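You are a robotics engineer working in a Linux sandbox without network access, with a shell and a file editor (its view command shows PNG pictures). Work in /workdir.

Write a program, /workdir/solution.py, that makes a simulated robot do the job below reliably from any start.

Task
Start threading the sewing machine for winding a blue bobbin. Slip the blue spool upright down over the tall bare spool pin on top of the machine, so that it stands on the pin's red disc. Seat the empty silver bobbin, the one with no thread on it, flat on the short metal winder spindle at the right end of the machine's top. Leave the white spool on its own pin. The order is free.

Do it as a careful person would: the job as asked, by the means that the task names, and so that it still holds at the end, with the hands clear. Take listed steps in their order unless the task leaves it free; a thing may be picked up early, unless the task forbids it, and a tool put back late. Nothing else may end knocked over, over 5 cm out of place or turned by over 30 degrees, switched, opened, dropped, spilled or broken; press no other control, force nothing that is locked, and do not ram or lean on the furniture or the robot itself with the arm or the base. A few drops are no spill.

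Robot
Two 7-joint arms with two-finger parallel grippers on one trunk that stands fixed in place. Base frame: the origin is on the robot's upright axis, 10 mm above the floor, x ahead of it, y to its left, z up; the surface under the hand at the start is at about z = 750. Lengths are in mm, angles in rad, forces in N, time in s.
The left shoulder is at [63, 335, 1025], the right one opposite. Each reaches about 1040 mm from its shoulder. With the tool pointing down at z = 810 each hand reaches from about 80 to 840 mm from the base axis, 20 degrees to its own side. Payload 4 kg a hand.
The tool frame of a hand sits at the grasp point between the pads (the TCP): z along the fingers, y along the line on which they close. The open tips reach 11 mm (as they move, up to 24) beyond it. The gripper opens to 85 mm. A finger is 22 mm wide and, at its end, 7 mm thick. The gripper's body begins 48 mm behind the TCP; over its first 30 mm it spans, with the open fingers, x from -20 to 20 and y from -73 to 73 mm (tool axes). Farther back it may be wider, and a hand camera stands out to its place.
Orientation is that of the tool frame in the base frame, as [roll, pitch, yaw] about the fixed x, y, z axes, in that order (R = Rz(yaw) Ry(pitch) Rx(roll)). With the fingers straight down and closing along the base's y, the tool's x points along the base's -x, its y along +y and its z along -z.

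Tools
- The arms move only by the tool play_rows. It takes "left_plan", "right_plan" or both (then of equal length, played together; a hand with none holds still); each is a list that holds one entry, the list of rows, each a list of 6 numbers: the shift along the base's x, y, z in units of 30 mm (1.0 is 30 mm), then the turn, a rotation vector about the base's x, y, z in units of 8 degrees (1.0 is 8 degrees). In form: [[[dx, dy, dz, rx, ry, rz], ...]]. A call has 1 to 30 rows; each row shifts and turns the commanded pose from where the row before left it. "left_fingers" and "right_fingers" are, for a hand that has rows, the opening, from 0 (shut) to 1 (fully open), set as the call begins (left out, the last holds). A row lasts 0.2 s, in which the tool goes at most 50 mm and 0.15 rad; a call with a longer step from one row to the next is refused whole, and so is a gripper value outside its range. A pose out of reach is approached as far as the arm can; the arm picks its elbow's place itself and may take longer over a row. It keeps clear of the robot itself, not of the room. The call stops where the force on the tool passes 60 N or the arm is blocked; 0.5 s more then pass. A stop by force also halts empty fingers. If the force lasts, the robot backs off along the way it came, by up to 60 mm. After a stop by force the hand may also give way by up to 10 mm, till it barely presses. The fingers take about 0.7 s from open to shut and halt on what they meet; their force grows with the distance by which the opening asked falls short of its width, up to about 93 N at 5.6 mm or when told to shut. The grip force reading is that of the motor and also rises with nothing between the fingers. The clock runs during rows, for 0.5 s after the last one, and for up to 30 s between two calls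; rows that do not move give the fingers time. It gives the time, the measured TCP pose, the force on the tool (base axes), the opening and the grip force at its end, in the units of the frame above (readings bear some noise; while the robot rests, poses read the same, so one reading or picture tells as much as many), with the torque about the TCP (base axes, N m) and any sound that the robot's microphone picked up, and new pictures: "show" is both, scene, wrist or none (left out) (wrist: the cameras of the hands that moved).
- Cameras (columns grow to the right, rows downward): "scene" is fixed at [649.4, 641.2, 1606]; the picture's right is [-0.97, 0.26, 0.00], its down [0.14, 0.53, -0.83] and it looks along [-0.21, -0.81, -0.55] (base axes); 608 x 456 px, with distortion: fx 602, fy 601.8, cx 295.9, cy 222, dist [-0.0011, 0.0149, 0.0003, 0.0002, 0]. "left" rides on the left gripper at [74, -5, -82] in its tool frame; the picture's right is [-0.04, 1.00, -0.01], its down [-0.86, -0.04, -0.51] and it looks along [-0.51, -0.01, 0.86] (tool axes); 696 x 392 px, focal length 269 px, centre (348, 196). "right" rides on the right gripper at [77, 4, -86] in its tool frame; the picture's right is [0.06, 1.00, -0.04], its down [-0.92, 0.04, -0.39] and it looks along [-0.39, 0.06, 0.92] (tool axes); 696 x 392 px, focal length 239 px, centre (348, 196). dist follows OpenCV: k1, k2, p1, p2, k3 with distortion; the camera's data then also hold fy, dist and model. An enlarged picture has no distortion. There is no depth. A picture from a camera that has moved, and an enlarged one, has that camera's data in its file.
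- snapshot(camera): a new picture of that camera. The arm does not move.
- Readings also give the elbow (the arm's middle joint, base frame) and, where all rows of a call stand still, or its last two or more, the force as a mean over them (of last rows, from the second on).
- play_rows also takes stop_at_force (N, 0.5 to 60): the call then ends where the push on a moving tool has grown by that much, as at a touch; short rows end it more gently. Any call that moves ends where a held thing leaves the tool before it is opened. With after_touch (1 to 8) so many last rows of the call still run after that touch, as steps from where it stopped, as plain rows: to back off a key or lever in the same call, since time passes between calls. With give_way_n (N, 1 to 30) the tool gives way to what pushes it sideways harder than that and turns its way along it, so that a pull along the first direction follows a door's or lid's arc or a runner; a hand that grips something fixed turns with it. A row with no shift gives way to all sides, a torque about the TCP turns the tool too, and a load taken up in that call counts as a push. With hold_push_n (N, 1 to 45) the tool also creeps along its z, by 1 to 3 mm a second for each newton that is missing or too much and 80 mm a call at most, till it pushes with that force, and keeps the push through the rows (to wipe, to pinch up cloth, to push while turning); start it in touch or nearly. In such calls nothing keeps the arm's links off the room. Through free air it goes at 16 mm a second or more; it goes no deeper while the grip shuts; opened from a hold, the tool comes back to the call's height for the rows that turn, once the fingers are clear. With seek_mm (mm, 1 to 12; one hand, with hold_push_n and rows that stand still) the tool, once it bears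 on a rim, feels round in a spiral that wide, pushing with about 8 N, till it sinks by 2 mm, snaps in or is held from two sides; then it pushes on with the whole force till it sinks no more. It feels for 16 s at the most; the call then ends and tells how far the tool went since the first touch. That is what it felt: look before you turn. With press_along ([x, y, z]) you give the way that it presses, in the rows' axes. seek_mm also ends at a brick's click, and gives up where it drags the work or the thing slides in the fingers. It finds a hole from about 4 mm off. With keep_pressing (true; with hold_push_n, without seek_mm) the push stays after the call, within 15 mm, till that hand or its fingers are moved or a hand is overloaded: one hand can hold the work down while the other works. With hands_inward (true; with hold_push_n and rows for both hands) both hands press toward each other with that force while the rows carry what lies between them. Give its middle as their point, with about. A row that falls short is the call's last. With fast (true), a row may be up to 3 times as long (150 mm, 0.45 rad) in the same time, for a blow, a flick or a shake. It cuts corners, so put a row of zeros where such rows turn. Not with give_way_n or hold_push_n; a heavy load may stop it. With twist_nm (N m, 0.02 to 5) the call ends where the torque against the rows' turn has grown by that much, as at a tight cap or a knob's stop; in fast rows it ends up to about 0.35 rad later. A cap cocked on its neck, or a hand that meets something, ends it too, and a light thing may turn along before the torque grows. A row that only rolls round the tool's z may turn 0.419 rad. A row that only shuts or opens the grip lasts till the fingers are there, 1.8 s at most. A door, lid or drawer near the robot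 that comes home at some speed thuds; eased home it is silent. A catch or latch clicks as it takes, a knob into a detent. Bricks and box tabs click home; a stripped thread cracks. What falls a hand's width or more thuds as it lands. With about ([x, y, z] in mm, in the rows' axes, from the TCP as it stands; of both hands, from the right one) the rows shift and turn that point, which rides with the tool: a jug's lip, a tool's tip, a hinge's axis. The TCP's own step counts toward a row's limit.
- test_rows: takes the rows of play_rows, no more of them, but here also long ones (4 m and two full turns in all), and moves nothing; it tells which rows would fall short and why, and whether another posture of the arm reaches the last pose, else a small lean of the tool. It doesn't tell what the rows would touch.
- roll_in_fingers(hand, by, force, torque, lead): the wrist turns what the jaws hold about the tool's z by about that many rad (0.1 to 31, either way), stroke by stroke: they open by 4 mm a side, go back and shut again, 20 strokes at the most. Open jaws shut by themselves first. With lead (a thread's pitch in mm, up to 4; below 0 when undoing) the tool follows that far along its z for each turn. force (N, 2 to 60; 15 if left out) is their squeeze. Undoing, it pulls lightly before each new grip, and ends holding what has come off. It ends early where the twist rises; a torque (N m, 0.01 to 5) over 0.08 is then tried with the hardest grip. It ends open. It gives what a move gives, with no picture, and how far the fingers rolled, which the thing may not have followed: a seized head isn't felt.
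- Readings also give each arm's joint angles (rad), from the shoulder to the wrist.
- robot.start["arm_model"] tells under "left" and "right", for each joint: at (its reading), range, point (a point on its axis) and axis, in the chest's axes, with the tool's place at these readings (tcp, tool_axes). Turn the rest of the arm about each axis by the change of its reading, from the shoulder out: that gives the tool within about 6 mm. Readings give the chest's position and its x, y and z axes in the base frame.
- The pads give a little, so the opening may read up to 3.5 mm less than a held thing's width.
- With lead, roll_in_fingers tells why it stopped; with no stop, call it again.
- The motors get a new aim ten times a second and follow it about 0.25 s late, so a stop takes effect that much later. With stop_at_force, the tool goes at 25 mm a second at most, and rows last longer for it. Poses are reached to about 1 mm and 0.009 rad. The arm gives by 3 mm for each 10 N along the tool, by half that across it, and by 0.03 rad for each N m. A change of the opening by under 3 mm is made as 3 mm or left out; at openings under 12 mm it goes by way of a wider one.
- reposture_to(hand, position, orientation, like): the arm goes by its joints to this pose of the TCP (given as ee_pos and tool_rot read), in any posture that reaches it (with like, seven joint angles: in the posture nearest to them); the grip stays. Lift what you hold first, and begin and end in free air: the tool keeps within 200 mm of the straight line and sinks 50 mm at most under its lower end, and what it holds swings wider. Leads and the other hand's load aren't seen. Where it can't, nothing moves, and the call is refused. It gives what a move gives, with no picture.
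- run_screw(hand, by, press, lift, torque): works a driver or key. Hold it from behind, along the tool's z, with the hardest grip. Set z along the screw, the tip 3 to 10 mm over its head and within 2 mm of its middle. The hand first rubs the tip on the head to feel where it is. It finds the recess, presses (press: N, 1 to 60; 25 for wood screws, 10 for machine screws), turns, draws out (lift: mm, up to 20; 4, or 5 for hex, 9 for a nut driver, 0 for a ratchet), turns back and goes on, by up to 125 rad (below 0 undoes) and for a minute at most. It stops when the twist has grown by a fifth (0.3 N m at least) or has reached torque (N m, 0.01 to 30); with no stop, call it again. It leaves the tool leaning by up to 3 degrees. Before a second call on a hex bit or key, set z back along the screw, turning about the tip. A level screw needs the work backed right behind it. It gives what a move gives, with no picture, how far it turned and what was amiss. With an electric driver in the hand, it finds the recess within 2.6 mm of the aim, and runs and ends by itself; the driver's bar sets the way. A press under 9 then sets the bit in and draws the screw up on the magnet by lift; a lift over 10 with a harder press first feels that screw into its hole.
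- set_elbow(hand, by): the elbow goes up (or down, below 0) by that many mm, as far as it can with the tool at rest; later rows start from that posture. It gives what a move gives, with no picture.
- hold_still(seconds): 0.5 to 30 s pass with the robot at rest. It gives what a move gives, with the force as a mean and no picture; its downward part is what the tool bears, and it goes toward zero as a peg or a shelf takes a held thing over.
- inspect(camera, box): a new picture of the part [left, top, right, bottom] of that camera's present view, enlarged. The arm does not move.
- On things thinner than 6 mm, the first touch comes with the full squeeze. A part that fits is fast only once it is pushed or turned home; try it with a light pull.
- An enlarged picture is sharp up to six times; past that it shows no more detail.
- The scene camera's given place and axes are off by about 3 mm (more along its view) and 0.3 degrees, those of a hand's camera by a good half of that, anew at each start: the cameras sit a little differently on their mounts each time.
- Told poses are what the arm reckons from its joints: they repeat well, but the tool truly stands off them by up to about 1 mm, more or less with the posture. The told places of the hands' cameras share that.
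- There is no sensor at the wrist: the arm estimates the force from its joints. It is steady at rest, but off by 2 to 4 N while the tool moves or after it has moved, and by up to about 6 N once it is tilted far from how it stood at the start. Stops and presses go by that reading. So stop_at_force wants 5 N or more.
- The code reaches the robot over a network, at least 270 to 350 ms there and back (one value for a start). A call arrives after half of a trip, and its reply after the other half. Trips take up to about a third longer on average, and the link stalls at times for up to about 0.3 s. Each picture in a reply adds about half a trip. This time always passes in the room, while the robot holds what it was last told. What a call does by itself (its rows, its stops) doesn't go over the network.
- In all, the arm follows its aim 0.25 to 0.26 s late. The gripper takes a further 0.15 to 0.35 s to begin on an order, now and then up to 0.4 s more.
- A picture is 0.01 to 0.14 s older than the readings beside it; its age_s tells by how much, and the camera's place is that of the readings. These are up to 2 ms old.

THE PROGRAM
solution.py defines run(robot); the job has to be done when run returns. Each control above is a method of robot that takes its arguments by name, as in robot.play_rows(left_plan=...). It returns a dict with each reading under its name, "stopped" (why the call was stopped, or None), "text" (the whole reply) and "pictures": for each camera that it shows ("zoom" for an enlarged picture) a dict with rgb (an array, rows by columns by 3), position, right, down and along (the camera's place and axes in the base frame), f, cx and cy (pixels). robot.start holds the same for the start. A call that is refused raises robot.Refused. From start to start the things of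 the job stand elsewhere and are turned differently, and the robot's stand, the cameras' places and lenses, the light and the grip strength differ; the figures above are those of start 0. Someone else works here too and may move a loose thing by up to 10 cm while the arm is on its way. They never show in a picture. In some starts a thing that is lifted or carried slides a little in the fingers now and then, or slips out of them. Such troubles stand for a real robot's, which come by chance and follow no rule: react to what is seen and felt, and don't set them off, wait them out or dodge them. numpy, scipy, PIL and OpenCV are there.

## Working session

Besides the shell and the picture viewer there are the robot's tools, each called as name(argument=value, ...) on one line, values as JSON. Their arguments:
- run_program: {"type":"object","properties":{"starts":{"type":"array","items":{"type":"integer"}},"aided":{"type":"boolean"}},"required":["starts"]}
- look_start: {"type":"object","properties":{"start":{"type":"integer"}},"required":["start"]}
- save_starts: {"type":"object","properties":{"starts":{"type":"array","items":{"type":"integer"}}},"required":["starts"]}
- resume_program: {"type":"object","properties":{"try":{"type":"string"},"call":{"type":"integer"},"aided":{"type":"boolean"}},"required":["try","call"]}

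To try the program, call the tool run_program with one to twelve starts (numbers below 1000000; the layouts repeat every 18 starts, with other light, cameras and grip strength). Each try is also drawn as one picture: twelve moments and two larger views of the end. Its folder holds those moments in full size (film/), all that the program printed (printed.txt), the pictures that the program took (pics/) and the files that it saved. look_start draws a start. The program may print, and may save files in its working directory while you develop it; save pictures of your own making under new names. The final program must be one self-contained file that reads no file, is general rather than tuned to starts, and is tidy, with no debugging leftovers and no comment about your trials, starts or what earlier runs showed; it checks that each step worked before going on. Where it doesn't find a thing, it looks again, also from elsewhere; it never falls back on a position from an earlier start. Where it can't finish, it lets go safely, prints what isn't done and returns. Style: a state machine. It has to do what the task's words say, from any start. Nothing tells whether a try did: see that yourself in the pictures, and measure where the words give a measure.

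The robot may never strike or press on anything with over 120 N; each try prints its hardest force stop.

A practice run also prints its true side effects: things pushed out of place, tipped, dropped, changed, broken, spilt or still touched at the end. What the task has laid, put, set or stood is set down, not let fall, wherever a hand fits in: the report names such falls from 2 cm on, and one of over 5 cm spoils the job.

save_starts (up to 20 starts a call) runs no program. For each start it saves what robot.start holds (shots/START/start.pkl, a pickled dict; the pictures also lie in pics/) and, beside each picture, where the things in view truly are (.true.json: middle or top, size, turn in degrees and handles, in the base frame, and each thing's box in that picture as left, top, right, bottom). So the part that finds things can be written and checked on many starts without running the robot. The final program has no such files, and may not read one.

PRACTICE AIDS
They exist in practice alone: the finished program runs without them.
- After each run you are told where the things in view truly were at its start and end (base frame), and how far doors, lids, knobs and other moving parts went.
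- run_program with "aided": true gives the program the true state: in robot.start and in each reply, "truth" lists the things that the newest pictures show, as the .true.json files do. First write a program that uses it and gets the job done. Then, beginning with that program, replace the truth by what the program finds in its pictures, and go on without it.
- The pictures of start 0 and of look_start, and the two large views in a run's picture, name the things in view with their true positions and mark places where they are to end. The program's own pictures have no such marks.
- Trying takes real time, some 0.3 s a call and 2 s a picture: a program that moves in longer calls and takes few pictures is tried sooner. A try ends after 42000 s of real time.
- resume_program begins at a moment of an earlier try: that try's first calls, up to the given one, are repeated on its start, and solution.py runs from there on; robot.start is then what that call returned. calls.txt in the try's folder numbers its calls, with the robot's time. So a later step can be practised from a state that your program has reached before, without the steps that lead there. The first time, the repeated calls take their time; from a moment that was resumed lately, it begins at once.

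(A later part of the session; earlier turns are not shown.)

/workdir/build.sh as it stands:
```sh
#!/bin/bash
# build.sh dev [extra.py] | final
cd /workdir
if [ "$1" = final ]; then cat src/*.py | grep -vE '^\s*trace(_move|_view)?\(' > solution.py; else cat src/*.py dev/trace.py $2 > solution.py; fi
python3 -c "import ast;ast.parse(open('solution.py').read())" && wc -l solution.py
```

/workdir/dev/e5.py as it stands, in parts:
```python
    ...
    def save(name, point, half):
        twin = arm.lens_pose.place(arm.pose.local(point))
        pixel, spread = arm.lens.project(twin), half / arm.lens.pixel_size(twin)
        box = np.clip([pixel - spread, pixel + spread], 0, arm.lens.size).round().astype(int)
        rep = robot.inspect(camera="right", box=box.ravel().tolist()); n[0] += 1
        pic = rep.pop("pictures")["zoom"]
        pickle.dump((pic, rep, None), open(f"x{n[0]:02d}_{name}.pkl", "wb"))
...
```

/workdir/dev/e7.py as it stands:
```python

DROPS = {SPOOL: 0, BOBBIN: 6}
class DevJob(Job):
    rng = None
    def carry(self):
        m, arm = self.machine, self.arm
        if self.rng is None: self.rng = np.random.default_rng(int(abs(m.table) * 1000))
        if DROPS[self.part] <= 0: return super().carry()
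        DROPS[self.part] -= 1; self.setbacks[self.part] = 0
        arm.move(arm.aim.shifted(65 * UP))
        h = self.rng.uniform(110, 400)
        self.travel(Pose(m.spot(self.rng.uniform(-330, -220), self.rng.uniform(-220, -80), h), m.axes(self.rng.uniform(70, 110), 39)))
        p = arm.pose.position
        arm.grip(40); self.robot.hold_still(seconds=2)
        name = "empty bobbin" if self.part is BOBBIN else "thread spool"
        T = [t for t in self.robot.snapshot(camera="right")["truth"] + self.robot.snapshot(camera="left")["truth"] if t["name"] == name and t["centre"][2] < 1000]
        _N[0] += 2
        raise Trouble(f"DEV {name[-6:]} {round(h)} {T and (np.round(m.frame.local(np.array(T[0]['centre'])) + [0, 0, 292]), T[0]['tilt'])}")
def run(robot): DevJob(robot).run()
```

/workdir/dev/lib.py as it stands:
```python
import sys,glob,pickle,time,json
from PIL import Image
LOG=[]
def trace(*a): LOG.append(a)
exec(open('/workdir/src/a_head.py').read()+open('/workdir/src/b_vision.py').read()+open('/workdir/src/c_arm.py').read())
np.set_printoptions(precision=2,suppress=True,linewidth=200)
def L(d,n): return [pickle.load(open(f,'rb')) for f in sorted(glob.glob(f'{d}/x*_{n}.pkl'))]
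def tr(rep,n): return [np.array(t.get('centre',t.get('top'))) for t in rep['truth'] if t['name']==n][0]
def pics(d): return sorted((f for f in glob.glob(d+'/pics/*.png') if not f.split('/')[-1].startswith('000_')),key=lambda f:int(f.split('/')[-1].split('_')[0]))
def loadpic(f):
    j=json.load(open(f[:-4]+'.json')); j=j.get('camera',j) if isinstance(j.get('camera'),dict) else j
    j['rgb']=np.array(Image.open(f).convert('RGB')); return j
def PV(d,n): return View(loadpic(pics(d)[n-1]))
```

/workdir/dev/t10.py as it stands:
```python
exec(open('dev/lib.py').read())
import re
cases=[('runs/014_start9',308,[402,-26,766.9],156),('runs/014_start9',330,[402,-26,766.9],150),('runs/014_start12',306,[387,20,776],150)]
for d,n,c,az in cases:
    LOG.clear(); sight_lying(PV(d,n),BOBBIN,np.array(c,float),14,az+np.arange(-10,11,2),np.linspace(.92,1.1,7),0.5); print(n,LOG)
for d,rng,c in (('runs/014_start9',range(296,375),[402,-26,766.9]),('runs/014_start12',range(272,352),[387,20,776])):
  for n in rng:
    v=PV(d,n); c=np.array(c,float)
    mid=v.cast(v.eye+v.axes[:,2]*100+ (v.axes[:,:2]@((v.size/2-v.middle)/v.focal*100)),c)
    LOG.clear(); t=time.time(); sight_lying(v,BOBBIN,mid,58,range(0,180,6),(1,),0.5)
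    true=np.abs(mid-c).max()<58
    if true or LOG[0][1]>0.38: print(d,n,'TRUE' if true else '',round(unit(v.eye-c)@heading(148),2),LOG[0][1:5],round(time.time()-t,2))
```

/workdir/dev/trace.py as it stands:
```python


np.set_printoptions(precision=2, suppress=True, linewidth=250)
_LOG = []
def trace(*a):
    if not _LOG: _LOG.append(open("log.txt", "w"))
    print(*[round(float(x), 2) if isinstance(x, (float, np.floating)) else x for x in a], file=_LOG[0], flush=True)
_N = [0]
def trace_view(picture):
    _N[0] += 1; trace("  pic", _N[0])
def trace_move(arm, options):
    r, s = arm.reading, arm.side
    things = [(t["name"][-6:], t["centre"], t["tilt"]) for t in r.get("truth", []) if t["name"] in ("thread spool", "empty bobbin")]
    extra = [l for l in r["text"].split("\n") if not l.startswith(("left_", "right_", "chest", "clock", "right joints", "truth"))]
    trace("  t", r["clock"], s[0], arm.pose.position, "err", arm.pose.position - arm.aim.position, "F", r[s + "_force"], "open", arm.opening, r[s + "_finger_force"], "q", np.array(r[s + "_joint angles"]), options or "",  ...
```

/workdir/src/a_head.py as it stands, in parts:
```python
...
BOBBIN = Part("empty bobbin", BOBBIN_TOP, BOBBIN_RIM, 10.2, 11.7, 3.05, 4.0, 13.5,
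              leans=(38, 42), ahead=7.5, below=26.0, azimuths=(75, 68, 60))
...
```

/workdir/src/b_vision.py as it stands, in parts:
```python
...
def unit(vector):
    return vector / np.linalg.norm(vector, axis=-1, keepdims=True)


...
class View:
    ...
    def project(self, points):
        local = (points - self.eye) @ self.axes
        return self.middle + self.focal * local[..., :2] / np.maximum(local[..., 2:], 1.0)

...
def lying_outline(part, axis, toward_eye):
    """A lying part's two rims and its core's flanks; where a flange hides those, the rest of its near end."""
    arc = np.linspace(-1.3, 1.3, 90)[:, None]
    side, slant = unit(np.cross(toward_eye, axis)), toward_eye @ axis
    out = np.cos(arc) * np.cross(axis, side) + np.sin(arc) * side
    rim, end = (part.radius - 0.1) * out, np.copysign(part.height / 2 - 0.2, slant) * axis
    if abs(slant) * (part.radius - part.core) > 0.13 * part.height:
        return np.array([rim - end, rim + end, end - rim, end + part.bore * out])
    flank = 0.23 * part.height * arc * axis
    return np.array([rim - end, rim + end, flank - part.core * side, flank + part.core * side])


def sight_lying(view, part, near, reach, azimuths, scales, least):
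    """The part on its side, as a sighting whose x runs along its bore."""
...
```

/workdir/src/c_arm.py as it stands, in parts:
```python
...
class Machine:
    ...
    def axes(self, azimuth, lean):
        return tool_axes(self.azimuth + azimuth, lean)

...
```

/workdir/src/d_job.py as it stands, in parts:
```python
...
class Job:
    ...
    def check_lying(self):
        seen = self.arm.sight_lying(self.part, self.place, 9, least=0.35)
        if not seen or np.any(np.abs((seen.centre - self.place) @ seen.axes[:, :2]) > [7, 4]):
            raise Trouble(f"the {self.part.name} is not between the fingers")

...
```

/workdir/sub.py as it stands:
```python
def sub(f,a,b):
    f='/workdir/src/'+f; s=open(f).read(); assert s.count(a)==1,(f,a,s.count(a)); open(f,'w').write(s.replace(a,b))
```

```bash
cd /workdir && grep -nE -B7 "^TROUBLE the empty bobbin is not" runs/015_start12/log.txt | cut -c1-220 | head -40; grep -E "^(middle|lying)" runs/015_start12/log.txt | head -30
```

```text
246-STATE FETCH empty bobbin
247-test every row is in reach
248-  t 239.0 r [ 296.7 -180.2  891.7] err [-0.24 -0.13  0.74] F [1.2, -0.6, 0.3] open 85.0 0.1 q [-1.69 -0.37 -1.94  2.23 -0.48  0.83  1.84]  [(' spool', [710.0, 58.0, 1084.0], 0), ('bobbin', [274.0, -101.0, 778.0], 90)
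249-  t 240.4 r [ 273.  -101.9  891.1] err [-0.16  0.43  0.14] F [2.2, -1.5, -0.4] open 85.0 0.0 q [-1.52 -0.44 -2.01  2.14 -0.51  0.87  1.67]  [(' spool', [710.0, 58.0, 1084.0], 0), ('bobbin', [274.0, -101.0, 778.0], 90
250-  t 243.1 r [ 272.7 -103.3  820.8] err [-0.46 -0.97  0.07] F [0.8, -0.5, -0.3] open 31.1 0.0 q [-1.7  -0.57 -2.2   2.24 -0.76  0.69  1.9 ] {'right_fingers': 0.36235883306047584} [(' spool', [710.0, 58.0, 1084.0], 0),
251-  pic 57
252-lying 0.33 [ 273.46 -102.03  777.83] 106.0 1.01 [121.09 114.02 101.78]
253:TROUBLE the empty bobbin is not between the fingers
--
285-STATE FETCH empty bobbin
286-test every row is in reach
287-  t 280.7 r [ 297.7 -179.5  891.1] err [0.41 0.3  0.14] F [0.8, 0.7, 0.5] open 85.0 0.0 q [-1.85 -0.29 -2.16  2.23 -0.35  0.78  1.7 ]  [(' spool', [710.0, 58.0, 1084.0], 0), ('bobbin', [274.0, -101.0, 778.0], 90)] 
288-  t 282.1 r [ 273.  -101.   890.5] err [-0.25  1.15 -0.46] F [1.3, -1.4, 0.6] open 85.0 0.0 q [-1.69 -0.36 -2.25  2.14 -0.38  0.82  1.53]  [(' spool', [710.0, 58.0, 1084.0], 0), ('bobbin', [274.0, -101.0, 778.0], 90)
289-  t 284.7 r [ 273.3 -101.9  820.1] err [0.05 0.25 0.32] F [1.6, -0.7, 0.5] open 31.1 0.1 q [-1.86 -0.5  -2.42  2.24 -0.6   0.61  1.74] {'right_fingers': 0.36235883306047584} [(' spool', [710.0, 58.0, 1084.0], 0), ('b
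290-  pic 73
291-lying 0.34 [ 273.55 -102.45  776.88] 104.0 1.01 [116.03 108.    98.33]
292:TROUBLE the empty bobbin is not between the fingers
--
322-STATE FETCH empty bobbin
323-test every row is in reach
324-  t 325.2 r [ 292.1 -180.3  891.4] err [-0.97  0.4   0.44] F [0.7, -0.6, 1.1] open 85.0 0.0 q [-1.94 -0.24 -2.31  2.25 -0.26  0.74  1.59]  [(' spool', [710.0, 58.0, 1084.0], 0), ('bobbin', [274.0, -101.0, 778.0], 90)
325-  t 327.3 r [ 273.5 -101.5  891.1] err [0.01 0.76 0.14] F [1.2, 0.0, -1.7] open 85.0 0.1 q [-1.78 -0.31 -2.39  2.15 -0.29  0.78  1.43]  [(' spool', [710.0, 58.0, 1084.0], 0), ('bobbin', [274.0, -101.0, 778.0], 90)] 
326-  t 330.0 r [ 273.7 -102.1  819.3] err [0.21 0.16 0.14] F [1.2, -0.4, 0.0] open 30.4 0.0 q [-1.92 -0.48 -2.52  2.25 -0.53  0.56  1.66] {'right_fingers': 0.36235883306047584} [(' spool', [710.0, 58.0, 1084.0], 0), ('b
327-  pic 88
328-lying 0.33 [ 274.39 -102.56  776.26] 110.0 0.95 [117.7  109.75  98.96]
329:TROUBLE the empty bobbin is not between the fingers
--
359-STATE FETCH empty bobbin
360-test every row is in reach
361-  t 370.7 r [ 295.2 -179.6  890.8] err [-1.76  0.19 -0.16] F [1.0, -1.3, -1.1] open 85.0 0.1 q [-2.02 -0.23 -2.39  2.24 -0.24  0.74  1.57]  [(' spool', [710.0, 58.0, 1084.0], 0), ('bobbin', [274.0, -101.0, 778.0], 90
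362-  t 372.9 r [ 272.8 -102.6  891.2] err [-0.57 -0.34  0.24] F [0.8, 0.5, -0.1] open 85.0 0.2 q [-1.85 -0.29 -2.48  2.15 -0.26  0.77  1.4 ]  [(' spool', [710.0, 58.0, 1084.0], 0), ('bobbin', [274.0, -101.0, 778.0], 90)
363-  t 376.3 r [ 272.8 -101.5  818.7] err [-0.57  0.76 -0.52] F [0.6, -1.6, -0.7] open 31.1 0.0 q [-1.97 -0.47 -2.58  2.25 -0.48  0.54  1.61] {'right_fingers': 0.36235883306047584} [(' spool', [710.0, 58.0, 1084.0], 0),
364-  pic 103
365-lying 0.35 [ 273.67 -103.16  776.32] 104.0 1.01 [128.5  118.88 104.9 ]
366:TROUBLE the empty bobbin is not between the fingers
--
396-STATE FETCH empty bobbin
397-test every row is in reach
398-  t 417.7 r [ 284.9 -182.1  890.6] err [-0.07  0.27 -0.36] F [0.9, 0.3, -0.6] open 84.7 0.0 q [-2.1  -0.19 -2.51  2.27 -0.18  0.72  1.39]  [(' spool', [710.0, 58.0, 1084.0], 0), ('bobbin', [274.0, -101.0, 778.0], 90)
399-  t 419.2 r [ 272.4 -102.4  891. ] err [-0.71 -0.09  0.04] F [1.0, -1.1, -1.2] open 84.7 0.1 q [-1.97 -0.27 -2.62  2.15 -0.19  0.76  1.32]  [(' spool', [710.0, 58.0, 1084.0], 0), ('bobbin', [274.0, -101.0, 778.0], 90
lying 0.06 [ 422.78 -115.52  776.16] 60 1 [139.79 128.25 115.77]
lying 0.05 [389.12 -53.89 776.16] 48 1 [142.58 131.38 119.44]
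lying 0.57 [ 277.38 -100.21  776.16] 102 1 [98.05 88.94 77.02]
lying 0.68 [ 273.63 -102.09  776.16] 106.0 0.98 [97.25 88.13 75.16]
lying 0.79 [ 273.13 -102.46  776.16] 106.0 0.98 [80.81 71.45 61.66]
middle [ 273.16 -102.33  777.83] 0.13 11.87
lying 0.33 [ 273.46 -102.03  777.83] 106.0 1.01 [121.09 114.02 101.78]
lying 0.57 [277.73 -99.94 776.16] 102 1 [92.51 85.08 73.12]
lying 0.69 [ 273.45 -102.08  776.16] 98.0 0.95 [96.83 86.23 73.39]
lying 0.77 [ 273.23 -102.19  776.16] 106.0 0.98 [90.13 83.14 71.  ]
middle [ 273.25 -102.15  776.88] 0.03 10.92
lying 0.34 [ 273.55 -102.45  776.88] 104.0 1.01 [116.03 108.    98.33]
lying 0.62 [ 273.5  -100.84  776.16] 102 1 [98.6  89.64 78.12]
lying 0.69 [ 273.5  -102.18  776.16] 100.0 0.98 [103.19  93.62  80.32]
lying 0.8 [ 273.5  -102.33  776.16] 106.0 0.98 [87.64 78.67 67.85]
middle [ 273.49 -102.26  776.26] 0.08 10.3
lying 0.33 [ 274.39 -102.56  776.26] 110.0 0.95 [117.7  109.75  98.96]
lying 0.61 [277.4  -99.93 776.16] 102 1 [94.46 85.75 74.93]
lying 0.67 [ 273.38 -102.07  776.16] 104.0 1.04 [92.38 84.12 71.19]
lying 0.79 [ 273.4  -102.43  776.16] 106.0 0.98 [86.28 76.82 66.25]
middle [ 273.37 -102.26  776.32] 0.17 10.36
lying 0.35 [ 273.67 -103.16  776.32] 104.0 1.01 [128.5  118.88 104.9 ]
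lying 0.54 [ 273.86 -100.9   776.16] 96 1 [90.65 81.85 71.87]
lying 0.69 [ 273.6  -101.94  776.16] 104.0 1.04 [102.28  93.76  80.21]
lying 0.81 [ 273.13 -102.61  776.16] 106.0 0.98 [89.39 79.59 68.23]
middle [ 273.11 -102.31  777.78] 0.3 11.82
lying 0.34 [ 274.61 -101.71  777.78] 114.0 0.98 [119.   110.17  99.12]
lying 0.63 [ 272.84 -100.81  776.16] 102 1 [103.75  93.55  82.72]
lying 0.69 [ 273.11 -102.15  776.16] 98.0 0.95 [100.44  92.01  78.34]
lying 0.81 [ 273.34 -102.31  776.16] 106.0 0.98 [98.5  88.19 75.72]
```

```bash
cd /workdir && cat > dev/t9.py <<'E'
exec(open('dev/lib.py').read())
cases=[('runs/015_start12',57,[273.5,-102,777.8],104),('runs/015_start12',56,[273.5,-102,777.8],104),('runs/015_start12',55,[273.5,-102,777.8],104)]
ims=[]
for d,n,c,az in cases:
    v=PV(d,n); near=np.array(c,float); part=BOBBIN
    s=sight_lying(v,part,near,9,az+np.arange(-6,7,2),np.linspace(.95,1.1,6),0); near=s.centre; print(LOG[-1])
    im=v.rgb.astype(np.uint8).copy()
    for cu in lying_outline(part,s.axes[:,0],unit(v.eye-near))*s.radius/part.radius:
        for p in v.project(near+cu)[::4]: cv2.circle(im,(int(p[0]),int(p[1])),0,(255,0,0),-1)
    p=v.project(near).astype(int); ims.append(cv2.resize(im[p[1]-150:p[1]+150,p[0]-150:p[0]+150],(440,440)))
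Image.fromarray(np.hstack(ims)).save('/tmp/m.png')
E
python3 dev/t9.py
```

```text
('lying', 0.34, array([271.43, -99.93, 777.8 ]), np.int64(106), np.float64(0.98), array([121.38, 112.05,  97.98], dtype=float32))
('lying', 0.77, array([ 271.51, -100.76,  777.8 ]), np.int64(106), np.float64(0.95), array([80.27, 71.65, 62.27], dtype=float32))
('lying', 0.68, array([ 270.84, -100.67,  777.8 ]), np.int64(102), np.float64(0.98), array([98.75, 90.56, 76.41], dtype=float32))
```

View /tmp/m.png

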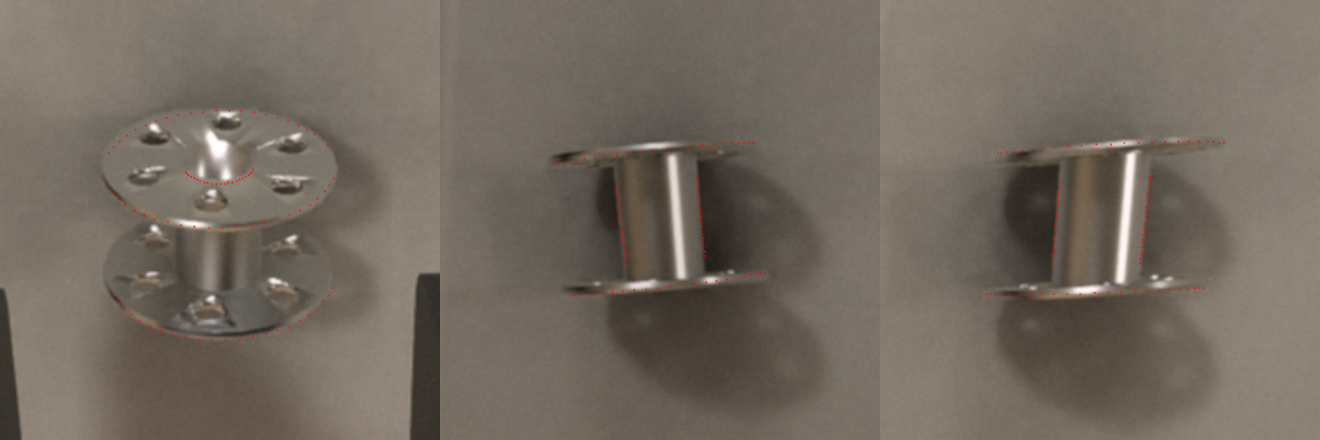

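```bash
cd /workdir && python3 - <<'E'
from sub import sub
sub('b_vision.py','''end - rim, end + part.bore * out])''','''end - rim, rim - 0.9 * end])''')
sub('b_vision.py','''where a flange hides those, the rest of its near end."""''','''where a flange hides those, more of its rims."""''')
E
python3 dev/t9.py; python3 dev/t10.py | cut -c1-120
```

```text
('lying', 0.55, array([ 270.83, -100.22,  777.8 ]), np.int64(104), np.float64(0.98), array([120.72, 111.4 ,  99.59], dtype=float32))
('lying', 0.77, array([ 271.51, -100.76,  777.8 ]), np.int64(106), np.float64(0.95), array([80.27, 71.65, 62.27], dtype=float32))
('lying', 0.68, array([ 270.84, -100.67,  777.8 ]), np.int64(102), np.float64(0.98), array([98.75, 90.56, 76.41], dtype=float32))
308 [('lying', 0.65, array([402.3 , -24.52, 766.9 ]), np.int64(154), np.float64(1.01), array([90.06, 77.82, 68.27], dtyp
330 [('lying', 0.65, array([402.3, -24.5, 766.9]), np.int64(154), np.float64(1.01), array([97.59, 86.3 , 75.09], dtype=f
306 [('lying', 0.52, array([384.52,  18.76, 776.  ]), np.int64(148), np.float64(0.9800000000000001), array([109.94,  99.
runs/014_start9 296 TRUE -0.05 (0.78, array([403.38, -26.01, 766.9 ]), 156, 1) 4.05
runs/014_start9 307  -0.05 (0.6, array([ 206.97, -171.66,  766.9 ]), 6, 1) 2.63
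runs/014_start9 308 TRUE 0.39 (0.62, array([402.65, -24.46, 766.9 ]), 156, 1) 3.73
runs/014_start9 309 TRUE 0.07 (0.62, array([403.69, -27.06, 766.9 ]), 150, 1) 2.11
runs/014_start9 310 TRUE 0.07 (0.67, array([402.69, -26.87, 766.9 ]), 156, 1) 4.14
runs/014_start9 330 TRUE 0.41 (0.66, array([402.59, -24.41, 766.9 ]), 156, 1) 3.79
runs/014_start9 331  -0.28 (0.44, array([684.69, -18.55, 766.9 ]), 102, 1) 0.41
runs/014_start9 332  -0.28 (0.4, array([746.9 , 239.24, 766.9 ]), 120, 1) 0.45
runs/014_start9 345  -0.36 (0.51, array([ 706.77, -110.78,  766.9 ]), 36, 1) 2.88
runs/014_start9 350  -0.36 (0.53, array([ 402.98, -486.54,  766.9 ]), 96, 1) 2.79
runs/014_start9 351  -0.36 (0.61, array([ 505.79, -458.51,  766.9 ]), 90, 1) 2.86
runs/014_start9 354  -0.36 (0.57, array([ 504.98, -458.5 ,  766.9 ]), 96, 1) 2.72
runs/014_start9 359  0.23 (0.41, array([599.74,  36.23, 766.9 ]), 174, 1) 2.71
runs/014_start9 362  0.23 (0.44, array([222.94, 245.6 , 766.9 ]), 0, 1) 2.38
runs/014_start9 363  0.23 (0.44, array([601.08, 217.89, 766.9 ]), 0, 1) 2.69
runs/014_start9 367  0.23 (0.4, array([603.02, 279.7 , 766.9 ]), 0, 1) 2.88
runs/014_start9 372 TRUE -0.05 (0.61, array([403.58, -25.8 , 766.9 ]), 156, 1) 2.19
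runs/014_start12 273  -0.23 (0.39, array([389.11,  12.06, 776.  ]), 42, 1) 2.51
runs/014_start12 275 TRUE -0.23 (0.36, array([384.66,  22.66, 776.  ]), 144, 1) 2.87
runs/014_start12 285  -0.11 (0.43, array([381.99,  15.92, 776.  ]), 150, 1) 2.5
runs/014_start12 287 TRUE -0.11 (0.65, array([386.67,  20.72, 776.  ]), 144, 1) 2.72
runs/014_start12 288 TRUE -0.11 (0.79, array([386.48,  21.35, 776.  ]), 144, 1) 4.06
runs/014_start12 296  -0.11 (0.43, array([644.44, -82.41, 776.  ]), 132, 1) 2.97
runs/014_start12 306 TRUE 0.41 (0.52, array([384.41,  18.73, 776.  ]), 144, 1) 4.05
runs/014_start12 307 TRUE 0.44 (0.49, array([385.28,  19.39, 776.  ]), 144, 1) 4.11
runs/014_start12 309  -0.39 (0.39, array([784.08, 279.32, 776.  ]), 18, 1) 0.45
runs/014_start12 311  -0.39 (0.44, array([606.34, 588.26, 776.  ]), 162, 1) 2.37
runs/014_start12 312  -0.13 (0.41, array([680.48, 140.04, 776.  ]), 0, 1) 3.1
runs/014_start12 322  -0.49 (0.49, array([ 768.56, -120.06,  776.  ]), 42, 1) 2.93
runs/014_start12 327  -0.49 (0.55, array([ 461.28, -508.99,  776.  ]), 96, 1) 2.88
runs/014_start12 328  -0.49 (0.62, array([ 562.48, -475.  ,  776.  ]), 96, 1) 2.8
runs/014_start12 331  -0.49 (0.57, array([ 563.19, -474.79,  776.  ]), 102, 1) 2.87
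runs/014_start12 333 TRUE 0.09 (0.72, array([386.24,  20.13, 776.  ]), 144, 1) 2.45
runs/014_start12 334 TRUE 0.09 (0.84, array([385.83,  21.13, 776.  ]), 144, 1) 4.1
runs/014_start12 338  0.09 (0.43, array([626.27,  30.23, 776.  ]), 0, 1) 2.77
runs/014_start12 339  0.09 (0.4, array([539.8 , 135.56, 776.  ]), 0, 1) 2.18
runs/014_start12 341  0.09 (0.42, array([616.51, 240.07, 776.  ]), 0, 1) 2.71
runs/014_start12 345  0.09 (0.46, array([616.  , 242.21, 776.  ]), 0, 1) 2.93
runs/014_start12 350 TRUE 0.43 (0.55, array([385.16,  19.34, 776.  ]), 144, 1) 3.89
```

```bash
cd /workdir && python3 - <<'E'
from sub import sub
sub('b_vision.py','''end - rim, rim - 0.9 * end])''','''end - rim, end + part.bore * out])''')
sub('b_vision.py','''where a flange hides those, more of its rims."""''','''where a flange hides those, the rest of its near end."""''')
sub('d_job.py','''self.place, 9, least=0.35)''','''self.place, 9, least=0.22)''')
E
sed -i 's/h = self.rng.uniform(110, 400)/h = self.rng.uniform(110, 250)/' dev/e7.py; ./build.sh dev dev/e7.py
```

```text
1235 solution.py
```

run_program(starts=[12,3], aided=true)

```text
start 12: the program ran to its end; ended at 838 s after 517 calls; force stops 0; side effects: empty bobbin was dropped, not set down; picture: runs/016_start12/film.png
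truly, at the start (base frame, mm): thread spool middle [458.0, -32.0, 793.0], turned -89.0 degrees; right spool pin top [710.0, 58.0, 1060.0], turned -89.0 degrees; empty bobbin middle [352.0, -174.0, 774.0], turned 99.0 degrees; bobbin winder top [677.0, -9.0, 1063.0], turned -89.0 degrees; take-up lever middle [663.0, 245.0, 1054.0], slid to 0.0 (shut -1.0, open 51.0); thread tension dial middle [641.0, 190.0, 1032.0], turned to -0.0 degrees (shut -90.0, open 90.0); start-stop button middle [646.0, 215.0, 951.0], slid to -0.0 (shut 0.0, open 2.0); reverse button middle [646.0, 227.0, 922.0], slid to -0.0 (shut 0.0, open 2.0); acrylic extension table middle [615.0, 279.0, 811.0], turned -89.0 degrees; speed slider middle [644.0, 127.0, 1004.0], slid to 20.0 (shut 0.0, open 40.0); needle threader lever middle [675.0, 271.0, 898.0], slid to -0.1 (shut 0.0, open 11.0); threader barrel middle [673.0, 262.0, 885.0], turned to -0.0 degrees (shut 0.0, open 52.0); bobbin door middle [639.0, 251.0, 830.0], turned to -0.0 degrees (shut 0.0, open 95.0); thread spool middle [709.0, 104.0, 1084.0], turned -89.0 degrees; feed dog middle [674.0, 253.0, 852.0], slid to 0.0 (shut -3.0, open 3.0); presser foot lifter middle [746.0, 231.0, 953.0], turned to 1.0 degrees (shut 0.0, open 50.0)
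truly, at the end (base frame, mm): thread spool middle [710.0, 57.0, 1084.0], turned -132.0 degrees; right spool pin top [710.0, 58.0, 1060.0], turned -89.0 degrees; empty bobbin middle [677.0, -9.0, 1068.0], turned -157.0 degrees; bobbin winder top [677.0, -9.0, 1063.0], turned -89.0 degrees; bobbin winder spindle middle [677.0, -9.0, 1064.0], turned to -0.7 degrees (shut 0.0, open 360.0); bobbin winder switch middle [677.0, 19.0, 1067.0], slid to 0.0 (shut 0.0, open 10.0); handwheel middle [692.0, -59.0, 1004.0], turned to 0.0 degrees (shut 0.0, open 360.0); stitch pattern dial middle [620.0, 9.0, 954.0], turned to -60.0 degrees (shut -60.0, open 60.0); thread spool middle [709.0, 104.0, 1084.0], turned -89.0 degrees; stitch length dial middle [620.0, 9.0, 890.0], turned to -50.0 degrees (shut -100.0, open 100.0); speed slider middle [644.0, 127.0, 1004.0], slid to 20.0 (shut 0.0, open 40.0); sewing machine power switch middle [661.0, -52.0, 854.0], slid to 10.0 (shut 0.0, open 10.0); take-up lever middle [663.0, 245.0, 1054.0], slid to 0.0 (shut -1.0, open 51.0); sewing machine middle [689.0, 132.0, 942.0], turned -89.0 degrees; acrylic extension table middle [615.0, 279.0, 811.0], turned -89.0 degrees; start-stop button middle [646.0, 215.0, 951.0], slid to -0.0 (shut 0.0, open 2.0)
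truly, parts that move: take-up lever slides from -1 (shut) to 51 (open) mm: 0 at the start, 0 to 0 on the way, 0 at the end; thread tension dial turns from -90 (shut) to 90 (open) degrees: -0 at the start, -0 to -0 on the way, -0 at the end; start-stop button slides from 0 (shut) to 2 (open) mm: -0 at the start, -0 to -0 on the way, -0 at the end; reverse button slides from 0 (shut) to 2 (open) mm: -0 at the start, -0 to -0 on the way, -0 at the end; speed slider slides from 0 (shut) to 40 (open) mm: 20 at the start, 20 to 20 on the way, 20 at the end; needle threader lever slides from 0 (shut) to 11 (open) mm: -0.1 at the start, -0.1 to -0.1 on the way, -0.1 at the end; threader barrel turns from 0 (shut) to 52 (open) degrees: -0 at the start, -0 to -0 on the way, -0 at the end; bobbin door turns from 0 (shut) to 95 (open) degrees: -0 at the start, -0 to -0 on the way, -0 at the end
carry: DEV bobbin 126 (array([-239., -113.,    7.]), 180)
carry: DEV bobbin 152 (array([-235., -167.,    7.]), 0)
carry: DEV bobbin 157 (array([-236.,  -77.,    7.]), 180)
carry: DEV bobbin 200 (array([-460.,   50.,   11.]), 90)
carry: DEV bobbin 121 (array([-253., -160.,   11.]), 90)
carry: DEV bobbin 116 (array([-346.,  -90.,   11.]), 90)
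The blue spool is seated.
The empty bobbin is seated.

start 3: the program ran to its end; ended at 847 s after 518 calls; force stops 0; side effects: empty bobbin was dropped, not set down; picture: runs/016_start3/film.png
truly, at the start (base frame, mm): thread spool middle [495.0, -23.0, 783.0], turned -94.0 degrees; right spool pin top [754.0, 44.0, 1051.0], turned -94.0 degrees; empty bobbin middle [330.0, -97.0, 765.0], turned 179.0 degrees; bobbin winder top [715.0, -20.0, 1053.0], turned -94.0 degrees; thread tension dial middle [697.0, 182.0, 1022.0], turned to -0.0 degrees (shut -90.0, open 90.0); bobbin winder switch middle [717.0, 8.0, 1057.0], slid to 0.0 (shut 0.0, open 10.0); speed slider middle [695.0, 119.0, 994.0], slid to 20.0 (shut 0.0, open 40.0); bobbin winder spindle middle [715.0, -20.0, 1054.0], turned to 0.0 degrees (shut 0.0, open 360.0); thread spool middle [757.0, 90.0, 1075.0], turned -94.0 degrees; take-up lever middle [724.0, 234.0, 1044.0], slid to 0.0 (shut -1.0, open 51.0)
truly, at the end (base frame, mm): thread spool middle [753.0, 44.0, 1075.0], turned -136.0 degrees; right spool pin top [754.0, 44.0, 1051.0], turned -94.0 degrees; empty bobbin middle [716.0, -20.0, 1059.0], turned 111.0 degrees; bobbin winder top [715.0, -20.0, 1053.0], turned -94.0 degrees; bobbin winder spindle middle [715.0, -20.0, 1054.0], turned to -0.5 degrees (shut 0.0, open 360.0); bobbin winder switch middle [717.0, 8.0, 1057.0], slid to 0.0 (shut 0.0, open 10.0); handwheel middle [726.0, -72.0, 994.0], turned to 0.0 degrees (shut 0.0, open 360.0); stitch pattern dial middle [660.0, 3.0, 944.0], turned to -60.0 degrees (shut -60.0, open 60.0); thread spool middle [757.0, 90.0, 1075.0], turned -94.0 degrees; stitch length dial middle [660.0, 3.0, 880.0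], turned to -50.0 degrees (shut -100.0, open 100.0); speed slider middle [695.0, 119.0, 994.0], slid to 20.0 (shut 0.0, open 40.0); sewing machine power switch middle [696.0, -62.0, 844.0], slid to 10.0 (shut 0.0, open 10.0); thread tension dial middle [697.0, 182.0, 1022.0], turned to -0.0 degrees (shut -90.0, open 90.0); sewing machine middle [740.0, 119.0, 932.0], turned -94.0 degrees; take-up lever middle [724.0, 234.0, 1044.0], slid to 0.0 (shut -1.0, open 51.0)
truly, parts that move: thread tension dial turns from -90 (shut) to 90 (open) degrees: -0 at the start, -0 to -0 on the way, -0 at the end; bobbin winder switch slides from 0 (shut) to 10 (open) mm: 0 at the start, 0 to 0 on the way, 0 at the end; speed slider slides from 0 (shut) to 40 (open) mm: 20 at the start, 20 to 20 on the way, 20 at the end; bobbin winder spindle turns from 0 (shut) to 360 (open) degrees: 0 at the start, -0.5 to 0 on the way, -0.5 at the end; take-up lever slides from -1 (shut) to 51 (open) mm: 0 at the start, 0 to 0 on the way, 0 at the end; handwheel turns from 0 (shut) to 360 (open) degrees: 0 at the start, 0 to 0 on the way, 0 at the end; stitch pattern dial turns from -60 (shut) to 60 (open) degrees: -60 at the start, -60 to -60 on the way, -60 at the end; stitch length dial turns from -100 (shut) to 100 (open) degrees: -50 at the start, -50 to -50 on the way, -50 at the end
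carry: DEV bobbin 141 (array([-312., -184.,    9.]), 90)
carry: DEV bobbin 189 (array([-225.,  -72.,    5.]), 0)
carry: DEV bobbin 111 (array([-283.,  -83.,    9.]), 90)
carry: DEV bobbin 137 []
carry: DEV bobbin 139 (array([-123., -206.,    9.]), 90)
carry: DEV bobbin 161 []
The blue spool is seated.
The empty bobbin is seated.
```

```bash
cd /workdir; rm -rf src_v2; cp -r src src_v2; ./build.sh dev; grep -hE "^(foot|gap|slid|before|verify)" runs/016_start*/log.txt
```

```text
1216 solution.py
foot [-0.28 -0.4  64.38]
foot [-0.18 -0.3  61.08]
foot [ 0.72 -0.3  58.08]
slid [-0.33 -0.34  0.  ]
gap [ 0.96  0.35 -0.19]
before release [ 0.32 -0.33 -0.15]
verify [ 0.53 -0.55  0.1 ] 0.15
foot [-0.31 -0.18 23.17]
foot [-0.11 -0.08 21.07]
foot [ 0.39  0.72 16.17]
slid [-0.33 -0.23  0.  ]
gap [0.11 0.18 0.19]
before release [ 0.29  0.05 -0.72]
verify [ 0.41  0.12 -0.83] 0.06
verify [ 0.79 -0.31 -0.08] 0.14
foot [ 0.04  0.06 64.71]
foot [ 0.34 -0.14 60.51]
foot [-0.46 -0.04 58.81]
slid [-0.05  0.54  0.  ]
gap [-0.51  0.49  0.6 ]
before release [-0.74  0.24  0.57]
verify [-0.55  0.79 -0.15] 0.02
foot [-0.32 -0.01 23.98]
foot [-0.18  0.49 19.88]
foot [ 0.42  0.29 17.08]
slid [ 0.19 -0.11  0.  ]
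gap [-0.03 -0.03  2.48]
before release [ 0.11 -0.27  2.77]
verify [ 0.58  0.26 -0.04] 0.11
verify [-0.69  0.66 -0.27] 0.02
```

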